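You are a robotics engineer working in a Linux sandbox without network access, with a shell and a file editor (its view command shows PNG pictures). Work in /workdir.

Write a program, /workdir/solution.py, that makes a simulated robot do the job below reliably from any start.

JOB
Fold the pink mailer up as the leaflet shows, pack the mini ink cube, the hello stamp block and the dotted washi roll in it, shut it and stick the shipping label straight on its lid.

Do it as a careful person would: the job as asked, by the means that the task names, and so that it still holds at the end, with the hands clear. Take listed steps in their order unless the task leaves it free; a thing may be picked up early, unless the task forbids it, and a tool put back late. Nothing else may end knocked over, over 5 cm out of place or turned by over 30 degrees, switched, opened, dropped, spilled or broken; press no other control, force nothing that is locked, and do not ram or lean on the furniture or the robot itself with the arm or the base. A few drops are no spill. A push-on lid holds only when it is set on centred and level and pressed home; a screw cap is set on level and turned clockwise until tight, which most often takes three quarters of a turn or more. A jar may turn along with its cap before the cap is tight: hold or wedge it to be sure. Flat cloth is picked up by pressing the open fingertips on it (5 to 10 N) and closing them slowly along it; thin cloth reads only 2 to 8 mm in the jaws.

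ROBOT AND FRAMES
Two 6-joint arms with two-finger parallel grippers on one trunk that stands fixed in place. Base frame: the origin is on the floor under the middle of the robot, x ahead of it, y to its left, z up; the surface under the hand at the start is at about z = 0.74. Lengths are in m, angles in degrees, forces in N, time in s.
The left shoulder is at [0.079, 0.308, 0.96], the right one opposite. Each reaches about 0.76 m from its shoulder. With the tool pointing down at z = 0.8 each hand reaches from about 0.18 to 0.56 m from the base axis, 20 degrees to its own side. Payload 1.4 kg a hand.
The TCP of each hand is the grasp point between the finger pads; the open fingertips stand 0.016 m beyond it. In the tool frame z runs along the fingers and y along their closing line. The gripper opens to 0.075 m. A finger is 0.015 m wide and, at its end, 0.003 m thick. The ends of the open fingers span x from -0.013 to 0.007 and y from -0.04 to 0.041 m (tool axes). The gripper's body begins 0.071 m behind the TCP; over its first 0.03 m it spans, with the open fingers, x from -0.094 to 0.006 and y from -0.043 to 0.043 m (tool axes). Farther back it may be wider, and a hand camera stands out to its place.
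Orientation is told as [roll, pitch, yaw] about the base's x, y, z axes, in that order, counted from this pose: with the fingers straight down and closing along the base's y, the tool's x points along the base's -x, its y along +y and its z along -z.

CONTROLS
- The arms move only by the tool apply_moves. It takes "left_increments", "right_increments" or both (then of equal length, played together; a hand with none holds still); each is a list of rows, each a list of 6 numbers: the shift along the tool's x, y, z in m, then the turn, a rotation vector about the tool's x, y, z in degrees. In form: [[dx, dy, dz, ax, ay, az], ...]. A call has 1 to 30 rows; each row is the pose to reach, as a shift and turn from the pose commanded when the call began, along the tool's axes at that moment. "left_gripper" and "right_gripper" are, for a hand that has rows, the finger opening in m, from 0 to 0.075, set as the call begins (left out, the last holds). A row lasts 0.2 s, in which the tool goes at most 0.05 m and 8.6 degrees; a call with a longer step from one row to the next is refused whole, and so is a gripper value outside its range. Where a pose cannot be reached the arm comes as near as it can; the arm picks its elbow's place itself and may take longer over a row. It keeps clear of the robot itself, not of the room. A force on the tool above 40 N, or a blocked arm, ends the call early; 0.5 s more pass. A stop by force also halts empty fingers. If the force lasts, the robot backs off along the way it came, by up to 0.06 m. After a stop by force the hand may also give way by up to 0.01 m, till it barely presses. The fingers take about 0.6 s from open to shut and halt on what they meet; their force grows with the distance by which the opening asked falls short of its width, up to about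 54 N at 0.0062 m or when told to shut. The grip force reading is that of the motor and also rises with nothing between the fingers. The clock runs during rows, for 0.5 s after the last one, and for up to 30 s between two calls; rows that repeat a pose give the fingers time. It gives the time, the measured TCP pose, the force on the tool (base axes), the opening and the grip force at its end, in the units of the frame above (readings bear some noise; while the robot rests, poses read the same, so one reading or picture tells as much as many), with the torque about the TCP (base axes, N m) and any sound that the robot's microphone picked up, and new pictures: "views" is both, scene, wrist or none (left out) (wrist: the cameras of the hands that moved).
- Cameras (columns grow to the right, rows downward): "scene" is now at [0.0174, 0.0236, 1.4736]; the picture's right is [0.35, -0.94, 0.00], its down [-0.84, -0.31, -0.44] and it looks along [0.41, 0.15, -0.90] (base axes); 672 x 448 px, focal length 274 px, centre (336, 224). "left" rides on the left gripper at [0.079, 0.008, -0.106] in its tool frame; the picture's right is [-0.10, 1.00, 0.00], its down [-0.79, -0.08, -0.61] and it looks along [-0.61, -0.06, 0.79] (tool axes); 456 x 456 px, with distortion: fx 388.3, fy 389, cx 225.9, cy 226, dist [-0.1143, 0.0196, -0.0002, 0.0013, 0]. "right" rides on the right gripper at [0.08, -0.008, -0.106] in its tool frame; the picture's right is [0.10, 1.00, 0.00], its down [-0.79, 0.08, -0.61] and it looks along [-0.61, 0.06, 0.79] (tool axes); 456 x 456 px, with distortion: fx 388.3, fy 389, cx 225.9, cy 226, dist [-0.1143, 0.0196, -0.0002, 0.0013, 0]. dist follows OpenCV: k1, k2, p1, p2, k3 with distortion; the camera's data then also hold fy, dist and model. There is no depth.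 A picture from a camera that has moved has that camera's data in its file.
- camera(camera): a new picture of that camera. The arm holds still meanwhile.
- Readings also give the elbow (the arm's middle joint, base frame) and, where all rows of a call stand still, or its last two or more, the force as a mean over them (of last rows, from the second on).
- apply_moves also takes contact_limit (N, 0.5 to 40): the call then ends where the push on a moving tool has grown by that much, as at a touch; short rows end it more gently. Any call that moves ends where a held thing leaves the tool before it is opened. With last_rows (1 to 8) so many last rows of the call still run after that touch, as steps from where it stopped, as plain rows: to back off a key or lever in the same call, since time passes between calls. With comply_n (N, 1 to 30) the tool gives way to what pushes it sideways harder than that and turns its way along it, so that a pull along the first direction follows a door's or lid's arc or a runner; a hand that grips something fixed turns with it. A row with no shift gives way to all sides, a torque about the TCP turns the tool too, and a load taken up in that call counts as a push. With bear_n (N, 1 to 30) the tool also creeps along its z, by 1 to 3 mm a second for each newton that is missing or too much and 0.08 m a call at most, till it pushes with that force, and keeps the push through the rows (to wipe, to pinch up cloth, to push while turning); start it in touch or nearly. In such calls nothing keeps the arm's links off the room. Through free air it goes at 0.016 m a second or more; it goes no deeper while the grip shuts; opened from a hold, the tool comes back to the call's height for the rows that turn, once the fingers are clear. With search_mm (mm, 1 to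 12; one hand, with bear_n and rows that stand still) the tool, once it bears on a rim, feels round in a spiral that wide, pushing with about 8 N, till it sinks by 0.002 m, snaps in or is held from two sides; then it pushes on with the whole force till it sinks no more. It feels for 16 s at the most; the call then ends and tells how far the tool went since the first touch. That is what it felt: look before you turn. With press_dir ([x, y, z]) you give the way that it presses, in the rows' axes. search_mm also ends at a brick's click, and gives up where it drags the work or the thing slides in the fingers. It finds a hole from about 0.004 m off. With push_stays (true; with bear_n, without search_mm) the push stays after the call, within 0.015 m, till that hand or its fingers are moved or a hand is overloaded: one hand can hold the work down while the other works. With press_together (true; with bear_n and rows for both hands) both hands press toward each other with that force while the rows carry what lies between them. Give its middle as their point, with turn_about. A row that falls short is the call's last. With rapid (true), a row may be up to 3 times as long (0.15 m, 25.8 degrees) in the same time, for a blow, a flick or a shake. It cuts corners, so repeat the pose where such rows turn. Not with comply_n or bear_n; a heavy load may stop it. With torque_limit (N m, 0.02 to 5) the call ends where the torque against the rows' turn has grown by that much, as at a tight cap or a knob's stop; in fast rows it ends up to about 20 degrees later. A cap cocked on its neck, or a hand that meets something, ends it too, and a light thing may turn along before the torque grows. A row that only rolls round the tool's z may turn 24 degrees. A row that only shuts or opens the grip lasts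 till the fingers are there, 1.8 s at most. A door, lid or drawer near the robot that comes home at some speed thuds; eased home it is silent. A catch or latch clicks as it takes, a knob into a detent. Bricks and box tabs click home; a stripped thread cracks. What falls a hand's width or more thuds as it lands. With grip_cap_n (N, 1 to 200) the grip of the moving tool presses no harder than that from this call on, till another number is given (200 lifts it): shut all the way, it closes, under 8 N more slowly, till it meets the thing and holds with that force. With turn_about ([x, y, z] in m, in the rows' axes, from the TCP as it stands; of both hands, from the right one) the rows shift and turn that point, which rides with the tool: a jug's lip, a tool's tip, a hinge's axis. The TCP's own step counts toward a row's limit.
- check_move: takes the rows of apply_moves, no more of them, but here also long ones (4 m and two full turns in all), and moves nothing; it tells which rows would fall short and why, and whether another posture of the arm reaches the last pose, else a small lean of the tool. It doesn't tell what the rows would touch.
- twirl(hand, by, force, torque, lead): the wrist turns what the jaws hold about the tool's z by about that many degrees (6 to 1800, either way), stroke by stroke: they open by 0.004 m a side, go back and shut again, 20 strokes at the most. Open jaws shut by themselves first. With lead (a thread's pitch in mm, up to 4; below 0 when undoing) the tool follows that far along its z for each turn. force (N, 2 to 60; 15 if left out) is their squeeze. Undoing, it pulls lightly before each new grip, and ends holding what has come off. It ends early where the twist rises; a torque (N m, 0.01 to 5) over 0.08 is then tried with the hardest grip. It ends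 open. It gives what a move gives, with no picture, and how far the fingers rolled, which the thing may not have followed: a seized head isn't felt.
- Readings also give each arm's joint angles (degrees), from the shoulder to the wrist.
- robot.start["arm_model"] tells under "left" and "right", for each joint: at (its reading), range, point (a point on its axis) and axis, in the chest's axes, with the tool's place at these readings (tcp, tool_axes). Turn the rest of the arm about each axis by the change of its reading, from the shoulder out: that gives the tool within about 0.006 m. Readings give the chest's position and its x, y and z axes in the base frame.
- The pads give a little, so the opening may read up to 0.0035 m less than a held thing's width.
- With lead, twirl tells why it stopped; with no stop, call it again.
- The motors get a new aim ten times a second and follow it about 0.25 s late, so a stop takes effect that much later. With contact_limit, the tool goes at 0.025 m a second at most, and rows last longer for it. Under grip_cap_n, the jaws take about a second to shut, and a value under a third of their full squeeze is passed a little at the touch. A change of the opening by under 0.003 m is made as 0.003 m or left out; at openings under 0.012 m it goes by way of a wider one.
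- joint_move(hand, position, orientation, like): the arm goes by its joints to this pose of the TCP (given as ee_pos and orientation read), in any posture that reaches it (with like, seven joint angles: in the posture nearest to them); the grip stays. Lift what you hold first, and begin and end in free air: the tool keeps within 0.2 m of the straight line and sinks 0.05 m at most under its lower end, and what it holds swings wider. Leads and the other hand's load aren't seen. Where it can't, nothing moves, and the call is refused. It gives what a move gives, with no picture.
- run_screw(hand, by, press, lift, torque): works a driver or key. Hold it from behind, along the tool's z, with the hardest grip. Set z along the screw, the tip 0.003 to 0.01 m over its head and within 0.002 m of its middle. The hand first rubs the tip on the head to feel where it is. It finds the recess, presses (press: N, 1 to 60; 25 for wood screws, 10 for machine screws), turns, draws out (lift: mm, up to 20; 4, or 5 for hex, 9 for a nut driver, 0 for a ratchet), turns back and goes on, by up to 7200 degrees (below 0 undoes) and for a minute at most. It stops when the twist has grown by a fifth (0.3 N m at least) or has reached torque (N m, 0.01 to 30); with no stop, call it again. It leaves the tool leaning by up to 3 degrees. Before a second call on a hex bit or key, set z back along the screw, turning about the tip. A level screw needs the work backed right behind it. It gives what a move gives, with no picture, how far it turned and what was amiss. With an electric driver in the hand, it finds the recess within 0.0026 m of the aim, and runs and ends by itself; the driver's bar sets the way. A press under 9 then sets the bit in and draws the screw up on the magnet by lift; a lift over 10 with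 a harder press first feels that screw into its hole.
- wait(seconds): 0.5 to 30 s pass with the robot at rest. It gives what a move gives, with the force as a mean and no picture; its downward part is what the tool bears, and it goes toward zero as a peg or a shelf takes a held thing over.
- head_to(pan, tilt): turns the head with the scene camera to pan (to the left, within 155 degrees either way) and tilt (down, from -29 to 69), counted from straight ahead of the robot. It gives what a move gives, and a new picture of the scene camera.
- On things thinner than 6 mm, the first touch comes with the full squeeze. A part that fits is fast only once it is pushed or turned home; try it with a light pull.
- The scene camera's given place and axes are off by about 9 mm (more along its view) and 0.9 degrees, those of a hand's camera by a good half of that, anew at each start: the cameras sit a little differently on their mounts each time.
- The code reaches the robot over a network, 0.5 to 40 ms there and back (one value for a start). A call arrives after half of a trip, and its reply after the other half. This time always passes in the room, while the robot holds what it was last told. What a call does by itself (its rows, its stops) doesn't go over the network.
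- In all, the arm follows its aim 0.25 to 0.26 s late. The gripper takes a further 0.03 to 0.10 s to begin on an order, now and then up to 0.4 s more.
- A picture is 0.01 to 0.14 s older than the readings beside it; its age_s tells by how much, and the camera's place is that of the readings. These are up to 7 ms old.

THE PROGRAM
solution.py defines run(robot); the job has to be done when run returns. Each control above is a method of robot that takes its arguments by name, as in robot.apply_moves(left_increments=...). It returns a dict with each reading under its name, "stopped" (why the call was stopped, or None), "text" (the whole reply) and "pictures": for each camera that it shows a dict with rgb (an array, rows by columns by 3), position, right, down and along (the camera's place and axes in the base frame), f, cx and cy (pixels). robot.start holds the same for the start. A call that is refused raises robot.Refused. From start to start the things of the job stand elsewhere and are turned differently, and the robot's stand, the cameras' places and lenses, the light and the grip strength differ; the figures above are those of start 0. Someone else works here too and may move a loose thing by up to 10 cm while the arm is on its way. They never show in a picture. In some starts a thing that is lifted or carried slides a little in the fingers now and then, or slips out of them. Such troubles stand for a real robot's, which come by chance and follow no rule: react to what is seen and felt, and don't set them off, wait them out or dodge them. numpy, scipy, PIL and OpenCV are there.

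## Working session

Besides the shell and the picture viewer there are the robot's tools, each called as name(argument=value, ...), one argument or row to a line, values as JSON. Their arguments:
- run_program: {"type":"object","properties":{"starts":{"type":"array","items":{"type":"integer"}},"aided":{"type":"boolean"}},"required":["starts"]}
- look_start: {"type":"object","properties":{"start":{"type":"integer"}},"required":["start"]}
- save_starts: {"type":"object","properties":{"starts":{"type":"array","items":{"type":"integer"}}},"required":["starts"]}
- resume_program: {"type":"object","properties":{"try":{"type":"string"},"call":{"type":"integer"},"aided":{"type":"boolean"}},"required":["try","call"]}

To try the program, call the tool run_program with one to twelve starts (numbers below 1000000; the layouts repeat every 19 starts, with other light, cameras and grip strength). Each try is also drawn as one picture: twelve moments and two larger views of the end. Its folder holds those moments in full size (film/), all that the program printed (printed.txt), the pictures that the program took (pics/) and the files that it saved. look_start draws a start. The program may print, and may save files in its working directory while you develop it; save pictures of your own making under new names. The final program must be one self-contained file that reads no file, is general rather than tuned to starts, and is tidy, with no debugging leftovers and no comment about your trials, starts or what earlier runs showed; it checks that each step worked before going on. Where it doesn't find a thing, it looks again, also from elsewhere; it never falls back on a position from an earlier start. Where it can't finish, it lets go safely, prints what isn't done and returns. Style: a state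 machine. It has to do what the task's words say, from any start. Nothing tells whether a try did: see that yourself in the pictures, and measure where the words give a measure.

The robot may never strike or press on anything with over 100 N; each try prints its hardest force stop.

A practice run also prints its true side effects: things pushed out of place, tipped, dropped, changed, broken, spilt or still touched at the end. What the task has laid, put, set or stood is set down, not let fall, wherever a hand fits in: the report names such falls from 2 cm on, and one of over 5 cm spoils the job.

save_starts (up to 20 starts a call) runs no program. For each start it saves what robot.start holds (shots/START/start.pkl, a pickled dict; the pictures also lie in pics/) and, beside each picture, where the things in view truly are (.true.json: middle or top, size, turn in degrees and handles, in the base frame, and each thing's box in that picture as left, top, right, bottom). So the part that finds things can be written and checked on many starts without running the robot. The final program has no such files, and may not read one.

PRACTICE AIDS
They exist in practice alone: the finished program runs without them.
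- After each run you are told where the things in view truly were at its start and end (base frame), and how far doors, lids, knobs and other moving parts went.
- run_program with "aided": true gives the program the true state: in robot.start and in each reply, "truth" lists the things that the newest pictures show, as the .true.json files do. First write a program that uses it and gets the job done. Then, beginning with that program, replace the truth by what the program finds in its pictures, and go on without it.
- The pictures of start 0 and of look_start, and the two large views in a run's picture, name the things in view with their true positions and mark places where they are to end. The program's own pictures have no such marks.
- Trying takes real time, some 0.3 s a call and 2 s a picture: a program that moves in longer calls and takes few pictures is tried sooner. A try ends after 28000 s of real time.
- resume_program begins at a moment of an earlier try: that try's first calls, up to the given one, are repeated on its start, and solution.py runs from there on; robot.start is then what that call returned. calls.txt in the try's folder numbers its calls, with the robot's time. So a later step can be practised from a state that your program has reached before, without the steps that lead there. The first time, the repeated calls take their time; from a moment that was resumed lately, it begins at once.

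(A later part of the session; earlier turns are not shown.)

resume_program(
  try="052_start1",
  call=193,
  aided=true,
)

```text
start 1: the program ran to its end; ended at 405 s after 69 calls; force stops 0; side effects: km box front is still touched; km box right side is still touched; km box right inner is still touched; picture: runs/054_start1/film.png
truly, at the start (base frame, m): pink mailer middle [0.352, 0.001, 0.75], turned -89.0 degrees; mini ink cube middle [0.571, 0.204, 0.758], turned 100.0 degrees; pink mailer inside top [0.356, 0.001, 0.752], turned -89.0 degrees; hello stamp block middle [0.514, 0.273, 0.758], turned 81.0 degrees; dotted washi roll middle [0.395, 0.386, 0.757], turned 137.0 degrees; shipping label middle [0.446, -0.313, 0.824], turned -89.0 degrees; pink mailer right front ear middle [0.277, -0.102, 0.75], turned to -0.0 degrees (shut 90.0, open 0.0); pink mailer front wall middle [0.274, 0.0, 0.75], turned to 0.0 degrees (shut 90.0, open 0.0); pink mailer right outer wall middle [0.353, -0.109, 0.75], turned to 0.0 degrees (shut 90.0, open 0.0); pink mailer right wall top middle [0.354, -0.139, 0.75], turned to -0.0 degrees (shut 90.0, open 0.0); pink mailer right inner wall middle [0.354, -0.168, 0.75], turned to -0.0 degrees (shut 90.0, open 0.0); pink mailer right back ear middle [0.43, -0.1, 0.75], turned to 0.0 degrees (shut 90.0, open 0.0); pink mailer left front ear middle [0.274, 0.102, 0.75], turned to -0.0 degrees (shut 90.0, open 0.0); pink mailer back wall middle [0.43, 0.002, 0.75], turned to -0.0 degrees (shut 90.0, open 0.0); green project mat middle [0.427, 0.002, 0.744], turned -89.0 degrees; pink mailer left inner wall middle [0.35, 0.17, 0.75], turned to -0.0 degrees (shut 90.0, open 0.0)
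truly, at the end (base frame, m): pink mailer middle [0.352, 0.003, 0.75], turned -89.0 degrees; mini ink cube middle [0.572, 0.204, 0.758], turned 100.0 degrees; pink mailer inside top [0.356, 0.003, 0.752], turned -89.0 degrees; hello stamp block middle [0.514, 0.273, 0.758], turned 81.0 degrees; dotted washi roll middle [0.395, 0.386, 0.757], turned 137.0 degrees; pink mailer right front ear middle [0.324, -0.077, 0.775], turned to 90.6 degrees (shut 90.0, open 0.0); pink mailer right inner wall middle [0.353, -0.068, 0.78], turned to 87.2 degrees (shut 90.0, open 0.0); pink mailer right outer wall middle [0.353, -0.081, 0.777], turned to 89.0 degrees (shut 90.0, open 0.0); pink mailer right wall top middle [0.353, -0.078, 0.804], turned to 80.5 degrees (shut 90.0, open 0.0); pink mailer front wall middle [0.301, 0.003, 0.777], turned to 90.1 degrees (shut 90.0, open 0.0); pink mailer right back ear middle [0.382, -0.076, 0.775], turned to 90.9 degrees (shut 90.0, open 0.0); pink mailer left inner wall middle [0.351, 0.08, 0.779], turned to 99.3 degrees (shut 90.0, open 0.0); pink mailer left wall top middle [0.351, 0.083, 0.804], turned to 79.8 degrees (shut 90.0, open 0.0); pink mailer left outer wall middle [0.351, 0.087, 0.777], turned to 89.6 degrees (shut 90.0, open 0.0); pink mailer right lid wing middle [0.405, -0.087, 0.854], turned to 0.0 degrees (shut 90.0, open 0.0); pink mailer back wall middle [0.403, 0.004, 0.777], turned to 90.4 degrees (shut 90.0, open 0.0)
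truly, parts that move: pink mailer right front ear turns from 90 (shut) to 0 (open) degrees: -0 at the start, -0 to 161.3 on the way, 90.6 at the end; pink mailer front wall turns from 90 (shut) to 0 (open) degrees: 0 at the start, 0 to 90.2 on the way, 90.1 at the end; pink mailer right outer wall turns from 90 (shut) to 0 (open) degrees: 0 at the start, 0 to 90.2 on the way, 89 at the end; pink mailer right wall top turns from 90 (shut) to 0 (open) degrees: -0 at the start, -0.3 to 98.3 on the way, 80.5 at the end; pink mailer right inner wall turns from 90 (shut) to 0 (open) degrees: -0 at the start, -0 to 87.2 on the way, 87.2 at the end; pink mailer right back ear turns from 90 (shut) to 0 (open) degrees: 0 at the start, -5.7 to 169.6 on the way, 90.9 at the end; pink mailer left front ear turns from 90 (shut) to 0 (open) degrees: -0 at the start, -0 to 89.4 on the way, 89.4 at the end; pink mailer back wall turns from 90 (shut) to 0 (open) degrees: -0 at the start, -0 to 90.4 on the way, 90.4 at the end
```

```bash
cd /workdir && cut -c1-200 $(dev/last)/log.txt | sed -E 's/ (lo|lt|li|lfe|lbe)[:=][-0-9()~]+//g'
```

```text
  call 196 apply_moves {'right hand out of reach, approached as far as the arm can': "row 1 (row 1: the arm can't take that pose from this posture; short by 0.0 m and 3.0 degrees)"}
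[198] away r[ -53.8 -143.7   66.8] e[-1.1 -2.4 -4.3] g29.7 T355,2,0 front:89 back:89 ro:1
[205] pinch l[-55.4  37.6  28.7] e[-3.9  4.1 -2.3] g2.8 T352,3,1 front:90 back:88 ro:1
[208] look sr box [352.2   2.8   1. ] T352,3,1 agr 0.68/233 front=90(90) back=88(88) ro=1(1) rbe=-6
== checkpoint 208 swapped t=316.2
[212] ear20 r[  44.5 -117.1    6.6] e[-1.7  1.1 -5.1] g0.0 T352,3,1 front:90 back:90 rbe:22
[213] ear50 r[  27.1 -108.6   11.2] e[-1.   1.5 -4.9] g0.0 T352,3,1 front:90 back:90 rbe:49
[214] ear80 r[ 18.  -94.2  21. ] e[ 1.1 -0.4 -3.4] g0.0 T352,3,1 front:90 back:90 rbe:73
[215] ear110 r[ 18.4 -73.1  32.6] e[2.5 0.8 1.1] g0.0 T352,3,1 front:90 back:90 rbe:110
[216] ear140 r[ 27.3 -53.   34.8] e[0.6 2.6 2.7] g0.0 T352,3,1 front:90 back:89 lid:1 rbe:148
[217] ear160 r[ 39.4 -43.4  32.8] e[2.1 3.4 2.9] g0.0 T352,3,1 front:90 back:89 lid:-1 rbe:170
[220] off r[  24.7 -102.8   17.3] e[ 1.3  2.6 -1.4] g0.0 T352,3,1 front:90 back:90 rbe:101
[224] look sr box [352.5   2.9   0.9] T352,3,1 agr 0.57/291 front=90(90) back=88(88) flap=-1 rbe=-6
== checkpoint 224 back ear t=347.3
[227] ear50 r[ -29.5 -108.1   10.7] e[-2.1  2.  -3.1] g0.0 T352,3,1 front:90 back:90 rfe:48 rbe:101
[228] ear90 r[-12.1 -85.6  16.6] e[1.7 2.8 0.1] g0.0 T352,3,1 front:90 back:90 rfe:90 rbe:101
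[229] ear160 r[-36.5 -47.1  19.9] e[-3.  -0.8 -1.7] g0.0 T352,3,1 front:90 back:90 rfe:161 rbe:101
[231] off r[ -22.8 -105.5   11.9] e[-0.1  0.3 -1.9] g0.0 T352,3,1 front:90 back:90 rfe:96 rbe:101
[235] look sr box [352.4   2.7   0.6] T352,3,1 agr 0.70/317 front=90(90) back=87(88) flap=-1 rfe=96(96) rbe=101(101)
== checkpoint 235 front ear t=371.1
[247] curl r[ -20.4 -177.    53.3] e[ 1.6  1.7 -3.6] g50.4 T352,3,1 front:90 back:88 rt:64 ri:15 rfe:96
[248] rest r[ -20.9 -232.    32.4] e[ 1.1 -4.  -8.5] g50.4 T352,3,1 front:90 back:89 ro:1 rt:30 ri:3 rfe:96
[250] (40, 52, 11) r[ -18.2 -145.8   67.5] e[ 4.2 -1.4 -3.2] g50.4 T352,3,1 front:90 back:88 ro:34 rt:60 ri:10 rfe:96
[251] (84, 72, 13) r[-18.7 -75.4  66.8] e[ 3.7  2.9 -0.1] g50.4 T352,3,1 front:90 back:90 ro:87 rt:68 ri:11 rfe:96 rbe:101
[255] look lrs box [352.1   2.9   0.9] T352,3,1 agr 0.54/197 front=90(90) back=89(90) lid=-0(-1) flap=-1 ro=86(87) rt=68(68) ri=11(11) rfe=96(96) rbe=101(10
== checkpoint 255 up t=397.8
[256] i35 g50 F0.0 r[-19.1 -73.7  48.1] e[ 3.3  0.1 -1.1] g50.4 T352,3,1 front:90 back:89 ro:87 rt:94 ri:15 rfe:96 rbe:102
[257] i52 g38 F0.2 r[-19.9 -69.7  35.5] e[ 2.5  3.3 -0.1] g37.4 T352,3,1 front:90 back:90 ro:89 rt:98 ri:31 rfe:95 rbe:95
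[258] i62 g31 F0.5 r[-19.8 -69.7  25.8] e[ 2.7  4.4 -0.1] g32.5 T352,3,1 front:90 back:90 ro:89 rt:98 ri:45 rfe:92 rbe:92
[259] i68 g27 F0.5 r[-19.3 -72.   22.9] e[3.2 2.3 1.7] g26.6 T352,3,1 front:90 back:90 ro:89 rt:98 ri:54 rfe:92 rbe:92
[260] i80 g16 F16.8 r[-19.5 -74.3  22.2] e[3.  2.4 4. ] g18.9 T352,3,1 front:90 back:90 ro:90 rt:85 ri:78 rfe:91 rbe:91
[261] i90 g0 F15.9 r[-18.8 -75.9  22.6] e[3.6 4.2 5.6] g16.8 T352,3,1 front:90 back:90 ro:90 rt:80 ri:86 rfe:91 rbe:91
  call 262 apply_moves {'right hand out of reach, approached as far as the arm can': "row 2 (row 2: the arm would meet the robot's body; short by 0.016 m and 3.0 degrees)"}
ses}, speed, {hand: push}, None if gap is None else {hand: gap}, **options)
    ~~~~~~~~~~~^^^^^^^^^^^^^^^^^^^^^^^^^^^^^^^^^^^^^^^^^^^^^^^^^^^^^^^^^^^^^^^^^^^^^^^^^^^^^^^^^^^^^
  File "solution.py", line 778, in follow
    self.play(joint_paths, pushes, grips, **options)
    ~~~~~~~~~^^^^^^^^^^^^^^^^^^^^^^^^^^^^^^^^^^^^^^^
  File "solution.py", line 765, in play
    self.send(commands, grips, **options)
    ~~~~~~~~~^^^^^^^^^^^^^^^^^^^^^^^^^^^^
  File "solution.py", line 747, in send
    raise Trouble(f"a move was cut short ({problem})")
<run_path>.Trouble: a move was cut short (out of reach)
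```

```bash
cd /workdir && cat > /tmp/s1.py <<'E'
from opt import *
exec(open('/workdir/dev/strokes.py').read())
K=dict(front=90,back=90,o=90,t=80,i=100,fe=90,be=90,w=95)
for Y in(0,-60,60):
 BX=[boxat(355,Y,0)]; O=otherpts('right',MIRROR@St((-51.5,38,28),90,(42,90),at=(6,0,0))@MIRROR,3,BX)
 for cam in(90,270):
  for be in(45,60,75,90):
    out=[]
    for f,l in((0,0),(30,-2),(60,-5),(90,-8),(110,-10),(130,-10)):
        a=A(flap=f,lid=l,**K); M=folded(np.eye(4),a)['flap']@inverse(folded(np.eye(4),A(**K))['flap'])
        P=M@St((51.5,52,154+26),cam,(be,90)); S=scores('left',P,3,cloud(a,('flap',)),O,BX); q=solve_arm('left',BX[0]@P)[0]
        out.append('%.0f(%.0f,%.0f,%.0f)'%(worth(S),*q[3:]))
    print(Y,cam,be,*out)
E
dev/py /tmp/s1.py
```

```text
0 90 45 47(43,50,-58) 49(6,63,-61) 25(-36,77,-70) -7(-97,85,-85) -40(-130,84,-96) -57(-147,78,-108)
0 90 60 35(27,35,-57) 42(-8,44,-62) 23(-47,53,-72) -9(-99,58,-86) -36(-126,58,-96) -52(-142,54,-106)
0 90 75 20(2,20,-47) 26(-27,26,-57) 20(-60,31,-70) -7(-97,34,-85) -27(-117,33,-96) -41(-131,31,-107)
0 90 90 11(-73,11,-0) 11(-79,12,-28) 3(-87,12,-55) -6(-96,13,-82) -10(-100,13,-100) -13(-103,12,-120)
0 270 45 10(37,47,110) 12(-1,54,108) 18(-43,61,102) -5(-95,65,93) -32(-122,65,86) -52(-142,62,79)
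0 270 60 9(21,32,111) 12(-14,37,108) 19(-51,41,101) 0(-90,43,93) -21(-111,43,87) -40(-130,42,80)
0 270 75 -4(-7,18,124) 5(-34,22,115) 15(-59,24,105) 2(-84,25,93) -9(-99,25,86) -24(-114,24,78)
0 270 90 -60(-91,11,180) -32(-88,10,152) -5(-85,10,125) -1(-82,10,98) -3(-81,10,80) -4(-80,10,60)
-60 90 45 52(38,53,-49) 52(3,70,-54) 33(-36,86,-66) 1(-89,95,-84) -28(-118,94,-98) -46(-136,87,-111)
-60 90 60 39(17,39,-45) 47(-14,52,-54) 30(-49,64,-67) -3(-93,70,-85) -27(-117,69,-97) -42(-132,64,-109)
-60 90 75 27(-14,27,-32) 35(-36,35,-48) 20(-63,42,-66) -3(-93,45,-84) -19(-109,45,-97) -31(-121,42,-111)
-60 90 90 18(-71,20,-0) 14(-76,22,-28) 6(-84,23,-55) -2(-92,23,-82) -6(-96,23,-100) -9(-99,23,-120)
-60 270 45 -1(29,49,121) 3(-6,61,117) 12(-45,71,108) 0(-90,77,94) -25(-115,76,85) -44(-134,72,75)
-60 270 60 -6(8,36,126) 2(-23,45,118) 13(-55,51,107) 3(-87,54,94) -16(-106,54,85) -32(-122,52,75)
-60 270 75 -23(-28,24,143) -7(-46,30,127) 9(-64,33,111) 2(-83,35,95) -4(-94,35,84) -15(-105,33,72)
-60 270 90 -60(-88,20,180) -32(-85,19,152) -5(-82,19,125) -1(-80,18,98) -3(-78,18,80) -4(-78,18,60)
60 90 45 40(50,47,-70) 45(12,56,-70) 19(-32,66,-75) -15(-105,72,-86) -52(-142,71,-95) -67(-157,67,-103)
60 90 60 31(42,31,-73) 36(4,36,-74) 19(-40,41,-79) -13(-103,44,-87) -45(-135,44,-93) -62(-152,42,-100)
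60 90 75 15(34,15,-75) 18(-4,18,-77) 19(-47,19,-81) -7(-97,20,-88) -33(-123,20,-93) -52(-142,20,-98)
60 90 90 1(-74,1,-0) 1(-80,1,-28) 1(-88,1,-55) -7(-97,1,-82) -12(-102,1,-100) -14(-104,1,-120)
60 270 45 23(47,45,97) 23(8,48,97) 24(-38,50,95) -6(-96,52,91) -38(-128,52,89) -59(-149,50,86)
60 270 60 27(40,30,93) 27(2,31,93) 28(-41,31,92) 1(-89,32,90) -26(-116,32,89) -48(-138,31,88)
60 270 75 15(32,15,90) 15(-4,15,90) 15(-42,15,90) 2(-81,15,90) -14(-104,15,90) -37(-127,15,90)
60 270 90 -60(-92,1,180) -32(-89,1,152) -5(-86,1,125) -1(-83,1,98) -3(-82,1,80) -4(-81,1,60)
```

```bash
cd /workdir && ls && wc -l src/* dev/*.py && cat src/10_geometry.py src/20_mailer.py
```

```text
dev
pics
runs
shots
solution.py
src
start0
tmp
   196 src/10_geometry.py
   102 src/20_mailer.py
   126 src/30_vision.py
   200 src/40_tracker.py
   205 src/50_motion.py
    34 src/60_job.py
    10 dev/build.py
    18 dev/cam0.py
    66 dev/dry.py
    20 dev/e1.py
    35 dev/e2.py
     7 dev/e3.py
    15 dev/e3_full.py
     9 dev/e4.py
    11 dev/e5.py
    31 dev/e_back.py
    31 dev/e_ear.py
    33 dev/e_front.py
    21 dev/geo.py
    91 dev/harness.py
    25 dev/kin.py
   954 dev/lib.py
    34 dev/lib0.py
    15 dev/mont.py
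    66 dev/opt.py
    54 dev/plan.py
   129 dev/strokes.py
    17 dev/tab.py
  2555 total
import re

import cv2
import numpy as np
from scipy.ndimage import map_coordinates
from scipy.spatial.transform import Rotation

# Lengths are in mm and angles in degrees. The world frame is the base frame with z = 0 on the mat.
MAT_HEIGHT = 749.0
HANDS = ("left", "right")
SIDE = {"left": 1, "right": -1}
OTHER = {"left": "right", "right": "left"}
EX, EY, EZ = np.eye(3)
DOWN = np.diag([-1.0, 1.0, -1.0])
TIP_BEYOND_TCP = 16.0
OPEN = 75.0


class Trouble(Exception):
    """A step did not work."""


def vec(*values):
    return np.array(values, float)


def norm(v):
    return np.linalg.norm(v, axis=-1)


def unit(v):
    v = np.asarray(v, float)
    return v / np.maximum(norm(v), 1e-9)[..., None]


def cross(a, b):
    return vec(a[1] * b[2] - a[2] * b[1], a[2] * b[0] - a[0] * b[2], a[0] * b[1] - a[1] * b[0])


def sin(angle):
    return np.sin(np.radians(angle))


def cos(angle):
    return np.cos(np.radians(angle))


def atan2(y, x):
    return np.degrees(np.arctan2(y, x))


def wrap(angle, period=360.0):
    return (angle + period / 2) % period - period / 2


def turn(rotvec):
    """Rotation matrix of a rotation vector."""
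    return cv2.Rodrigues(np.radians(np.asarray(rotvec, float)))[0]


def rotvec_of(rotation):
    return Rotation.from_matrix(rotation).as_rotvec(degrees=True)


def frame(origin=(0, 0, 0), rotation=np.eye(3)):
    pose = np.eye(4)
    pose[:3, :3], pose[:3, 3] = rotation, origin
    return pose


def inverse(pose):
    return frame(-pose[:3, :3].T @ pose[:3, 3], pose[:3, :3].T)


def about(point, rotvec):
    """The motion that turns about an axis through a point."""
    rotation = turn(rotvec)
    return frame(point - rotation @ point, rotation)


def place(pose, points):
    return np.asarray(points, float) @ pose[:3, :3].T + pose[:3, 3]


def shifted(pose, shift):
    return frame(shift) @ pose


def blend(a, b, share):
    rotation = a[:3, :3] @ turn(share * rotvec_of(a[:3, :3].T @ b[:3, :3]))
    return frame(a[:3, 3] + share * (b[:3, 3] - a[:3, 3]), rotation)


def apart(a, b):
    """Distance and angle between two poses."""
    cosine = (np.sum(a[:3, :3] * b[:3, :3]) - 1) / 2
    return norm(a[:3, 3] - b[:3, 3]), np.degrees(np.arccos(np.clip(cosine, -1, 1)))


def to_world(position):
    return 1000 * np.asarray(position, float) - MAT_HEIGHT * EZ


# ---------------------------------------------------------------------------------------------
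# Kinematics. A hand's pose has the tool's axes and its origin midway between the fingers' ends.

SHOULDER = {hand: vec(60, 300 * SIDE[hand], 960 - MAT_HEIGHT) for hand in HANDS}
JOINT_RANGE = np.array([[-148, 173], [-88, 118], [2, 175], [-88, 88], [2, 178], [-118, 118]], float)
LINKS = vec(20, 264, np.hypot(245, 60), 74, 0)
FOREARM_BEND = atan2(60, 245)
WRIST_TO_TIP = vec(44, 0, 166.3 + TIP_BEYOND_TCP)
LINK_MASS = (1.47, 0.98, 0.47, 0.4, 0.8)
JOINT_FLEX = vec(0.04, 0.04, 0.05, 0.4, 0.4, 0.4)  # degrees per N m
JOINT_PLAY = vec(0.16, 0, 0, 0.08, 0.09, 0)


class Chain:
    """An arm at given joint angles: the joints' points and axes and the hand's pose."""

    def __init__(self, hand, q, links=LINKS, mount=np.eye(4)):
        sense = -SIDE[hand]
        out = vec(cos(q[0]), sense * sin(q[0]), 0)
        across = vec(-out[1], out[0], 0)
        pitch = q[1] + q[2] + q[3]
        slopes = vec(90, q[1], q[1] + q[2] - FOREARM_BEND, pitch, pitch + 90)
        ways = np.outer(sin(slopes), out) + np.outer(cos(slopes), EZ)
        steps = ways[:4] * links[:4, None]
        steps[0] += links[4] * across
        points = SHOULDER[hand] + np.cumsum([np.zeros(3), *steps, np.zeros(3)], axis=0)
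        z = ways[3] * sin(q[4]) + sense * across * cos(q[4])
        x = ways[4] * cos(q[5]) + sense * cross(z, ways[4]) * sin(q[5])
        rotation = np.array([x, cross(z, x), z]).T
        self.points = place(mount, points)
        self.axes = np.array([sense * EZ, across, across, across, sense * ways[4], sense * z]) @ mount[:3, :3].T
        self.ways = np.array([*ways[:4], across]) @ mount[:3, :3].T
        self.pose = mount @ frame(points[5] + rotation @ WRIST_TO_TIP, rotation)

    def levers(self, point):
        """Motion of a point of the hand in mm per radian of each joint."""
        return np.cross(self.axes, point - self.points)

    def gravity(self):
        """Torque of the arm's weight on each joint in N m."""
        p, z = self.points, self.pose[:3, 2]
        centres = np.array([(p[1] + p[2]) / 2, (p[2] + p[3]) / 2, 0.2 * p[3] + 0.8 * p[4], p[4] + 5 * z, p[4] + 80 * z])
        torque = np.zeros(6)
        for joint in range(1, 6):
            moment = np.dot(LINK_MASS[joint - 1:], centres[joint - 1:] - p[joint])
            torque[joint] = cross(moment, -0.00981 * EZ) @ self.axes[joint]
        return torque


def solve_arm(hand, pose):
    """Joint angles of the nominal arm for a pose, and how far they stay inside its limits."""
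    sense = -SIDE[hand]
    x, z = pose[:3, 0], pose[:3, 2]
    wrist = pose[:3, 3] - pose[:3, :3] @ WRIST_TO_TIP - SHOULDER[hand]
    swing = atan2(wrist[1], wrist[0])
    out = vec(cos(swing), sin(swing), 0)
    sideways = np.degrees(np.arcsin(np.clip(z[1] * out[0] - z[0] * out[1], -1, 1)))
    pitch = atan2(z @ out, z[2]) % 360
    reach, rise = wrist @ out - LINKS[0] - LINKS[3] * sin(pitch), wrist[2] - LINKS[3] * cos(pitch)
    upper, fore, span = LINKS[1], LINKS[2], np.hypot(reach, rise)
    bend = np.degrees(np.arccos(np.clip((span ** 2 - upper ** 2 - fore ** 2) / (2 * upper * fore), -1, 1)))
    lift = atan2(reach, rise) - atan2(fore * sin(bend), upper + fore * cos(bend))
    unrolled = out * cos(pitch) - EZ * sin(pitch)
    roll = atan2(cross(unrolled, x) @ z, unrolled @ x)
    elbow = bend + FOREARM_BEND
    q = vec(sense * swing, lift, elbow, pitch - lift - elbow, 90 - sense * sideways, sense * roll)
    return q, min((q - JOINT_RANGE[:, 0]).min(), (JOINT_RANGE[:, 1] - q).min(), upper + fore - span)


def read_pose(reply, hand):
    rotation = Rotation.from_euler("xyz", reply[hand + "_orientation"], degrees=True).as_matrix() @ DOWN
    return frame(to_world(reply[hand + "_ee_pos"]) + TIP_BEYOND_TCP * rotation[:, 2], rotation)


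def read_joints(reply, hand):
    """Joint angles, refined by the position reading, which has finer steps than they have."""
    q = (np.delete(reply[hand + "_joint angles"], 2) * 3 + solve_arm(hand, read_pose(reply, hand))[0]) / 4
    chain = Chain(hand, q)
    tcp = place(chain.pose, -TIP_BEYOND_TCP * EZ)
    levers = np.radians(chain.levers(tcp))
    miss = to_world(reply[hand + "_ee_pos"]) - tcp
    return q + levers @ np.linalg.solve(levers.T @ levers + np.eye(3), miss)


def true_chain(hand, q, errors, swing=0.0):
    """The real arm at read joint angles; swing is the way (-1 to 1) the first joint last went."""
    load = Chain(hand, q).gravity()
    play = np.tanh(20 * load)
    play[0] = -swing
    mount = frame(errors[0:3]) @ about(SHOULDER[hand], errors[3:6])
    return Chain(hand, q + errors[6:12] + JOINT_FLEX * load + JOINT_PLAY * play, LINKS + errors[12:17], mount)


# ---------------------------------------------------------------------------------------------
# The mailer. Its frame lies on the mat under the middle of its floor, x towards the lid, y left.

CARD = 2.7
HALF_DEPTH, HALF_WIDTH, WALL = 51.5, 83.2, 53.1
EAR_HINGE, TOP_HINGE, INNER_HINGE, INNER_END = 80.0, 136.3, 143.2, 194.1
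LID_HINGE, FLAP_HINGE, FLAP_END, WING_HINGE = 104.6, 204.2, 251.0, 71.9


class Panel:
    """A stiff part of the blank: its outline as it lies flat and the crease that it hangs on."""

    def __init__(self, parent, pivot, axis, outline, holes=()):
        self.parent = parent
        self.pivot, self.axis = vec(*pivot, CARD / 2), vec(*axis, 0)
        self.outline = np.array(outline, float)
        self.holes = [np.array(hole, float) for hole in holes]

    def covers(self, points):
        a, b = self.outline, np.roll(self.outline, -1, axis=0)
        x, y = points[:, :1], points[:, 1:2]
        meets = a[:, 0] + (y - a[:, 1]) * (b[:, 0] - a[:, 0]) / (b[:, 1] - a[:, 1] + 1e-12)
        return (((a[:, 1] > y) != (b[:, 1] > y)) & (x < meets)).sum(axis=1) % 2 == 1

    def rim(self, step=3.0):
        """Points along the panel's edges, each with the edge's outward normal."""
        rows = []
        for index, loop in enumerate([self.outline] + self.holes):
            outward = np.sign(cv2.contourArea(loop.astype(np.float32), oriented=True)) * (-1 if index else 1)
            for a, b in zip(loop, np.roll(loop, -1, axis=0)):
                length, way = norm(b - a), unit(b - a)
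                count = int((length - 2) / step)
                for k in range(count):
                    point = a + way * (1.5 + (k + 0.5) / count * (length - 3))
                    rows.append([*point, outward * way[1], -outward * way[0]])
        return np.array(rows)


def make_panels():
    def both_halves(half):
        return half + [(x, -y) for x, y in half[::-1] if y]

    d, w = HALF_DEPTH, HALF_WIDTH
    slot = np.array([(-10.5, 75.4), (10.5, 75.4), (10.5, 79.8), (-10.5, 79.8)])
    ear = np.array([(54.6, 80), (54.5, 122.5), (58.5, 127.1), (86.5, 127.1), (101, 102), (102.3, 80)])
    wing = np.array([(107.3, 71.9), (108.9, 80.1), (113.7, 89.2), (123.2, 99), (135.1, 107.6), (149.3, 115.8),
                     (182.4, 115.8), (197.7, 71.9)])
    outer = np.array([(-52.6, w), (-53, TOP_HINGE), (53, TOP_HINGE), (52.6, w)])
    top = np.array([(-48.7, TOP_HINGE), (-48.7, INNER_HINGE), (48.7, INNER_HINGE), (48.7, TOP_HINGE)])
    inner = np.array([(-48.7, INNER_HINGE), (-45.8, INNER_END), (-9.5, INNER_END), (-8, 197.3), (8, 197.3),
                      (9.5, INNER_END), (45.8, INNER_END), (48.7, INNER_HINGE)])
    front = [(-93.3, 0), (-94.5, 5.2), (-98.8, 9.5), (-104.3, 10.8), (-104.3, 80), (-d, 80)]
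    flap = [(FLAP_HINGE, 67.4), (229.6, 67.5), (237.6, 65.6), (244.7, 60.8), (249.2, 53.9), (FLAP_END, 45.8)]
    panels = {
        "floor": Panel(None, (0, 0), (0, 0), both_halves([(-d, w), (d, w)]), [slot, slot * (1, -1)]),
        "front": Panel("floor", (-d, 0), (0, 1), both_halves(front)),
        "back": Panel("floor", (d, 0), (0, -1), both_halves([(d, 80), (LID_HINGE, 80)])),
        "lid": Panel("back", (LID_HINGE, 0), (0, -1), both_halves([(LID_HINGE, 71.9), (FLAP_HINGE, 71.9)])),
        "flap": Panel("lid", (FLAP_HINGE, 0), (0, -1), both_halves(flap)),
    }
    for side, s in SIDE.items():
        panels[side + " outer"] = Panel("floor", (0, s * w), (s, 0), outer * (1, s))
        panels[side + " top"] = Panel(side + " outer", (0, s * TOP_HINGE), (s, 0), top * (1, s))
        panels[side + " inner"] = Panel(side + " top", (0, s * INNER_HINGE), (s, 0), inner * (1, s))
        panels[side + " front ear"] = Panel("front", (0, s * EAR_HINGE), (s, 0), ear * (-1, s))
        panels[side + " back ear"] = Panel("back", (0, s * EAR_HINGE), (s, 0), ear * (1, s))
        panels[side + " wing"] = Panel("lid", (0, s * WING_HINGE), (s, 0), wing * (1, s))
    return panels


PANELS = make_panels()
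CREASES = list(PANELS)[1:]
RIMS = {name: panel.rim() for name, panel in PANELS.items()}


def lineage(name):
    """The creases between the floor and a panel."""
    return [] if name == "floor" else lineage(PANELS[name].parent) + [name]


def folded(base, angles):
    """For each panel, the motion from the flat blank's frame to where the panel is."""
    poses = {"floor": base}
    for name in CREASES:
        panel = PANELS[name]
        poses[name] = poses[panel.parent] @ about(panel.pivot, panel.axis * angles.get(name, 0.0))
    return poses


def first_hit(poses, eye, points, skip=None):
    """Where the sight lines to the points first meet card, as a share of their length."""
    nearest = np.full(len(points), np.inf)
    for name, pose in poses.items():
        if name != skip:
            back = inverse(pose)
            start, ends = place(back, eye), place(back, points)
            share = (CARD / 2 - start[2]) / (ends[:, 2] - start[2] + 1e-9)
            hit = (share > 0) & PANELS[name].covers(start[:2] + share[:, None] * (ends - start)[:, :2])
            nearest[hit] = np.minimum(nearest[hit], share[hit])
    return nearest
```

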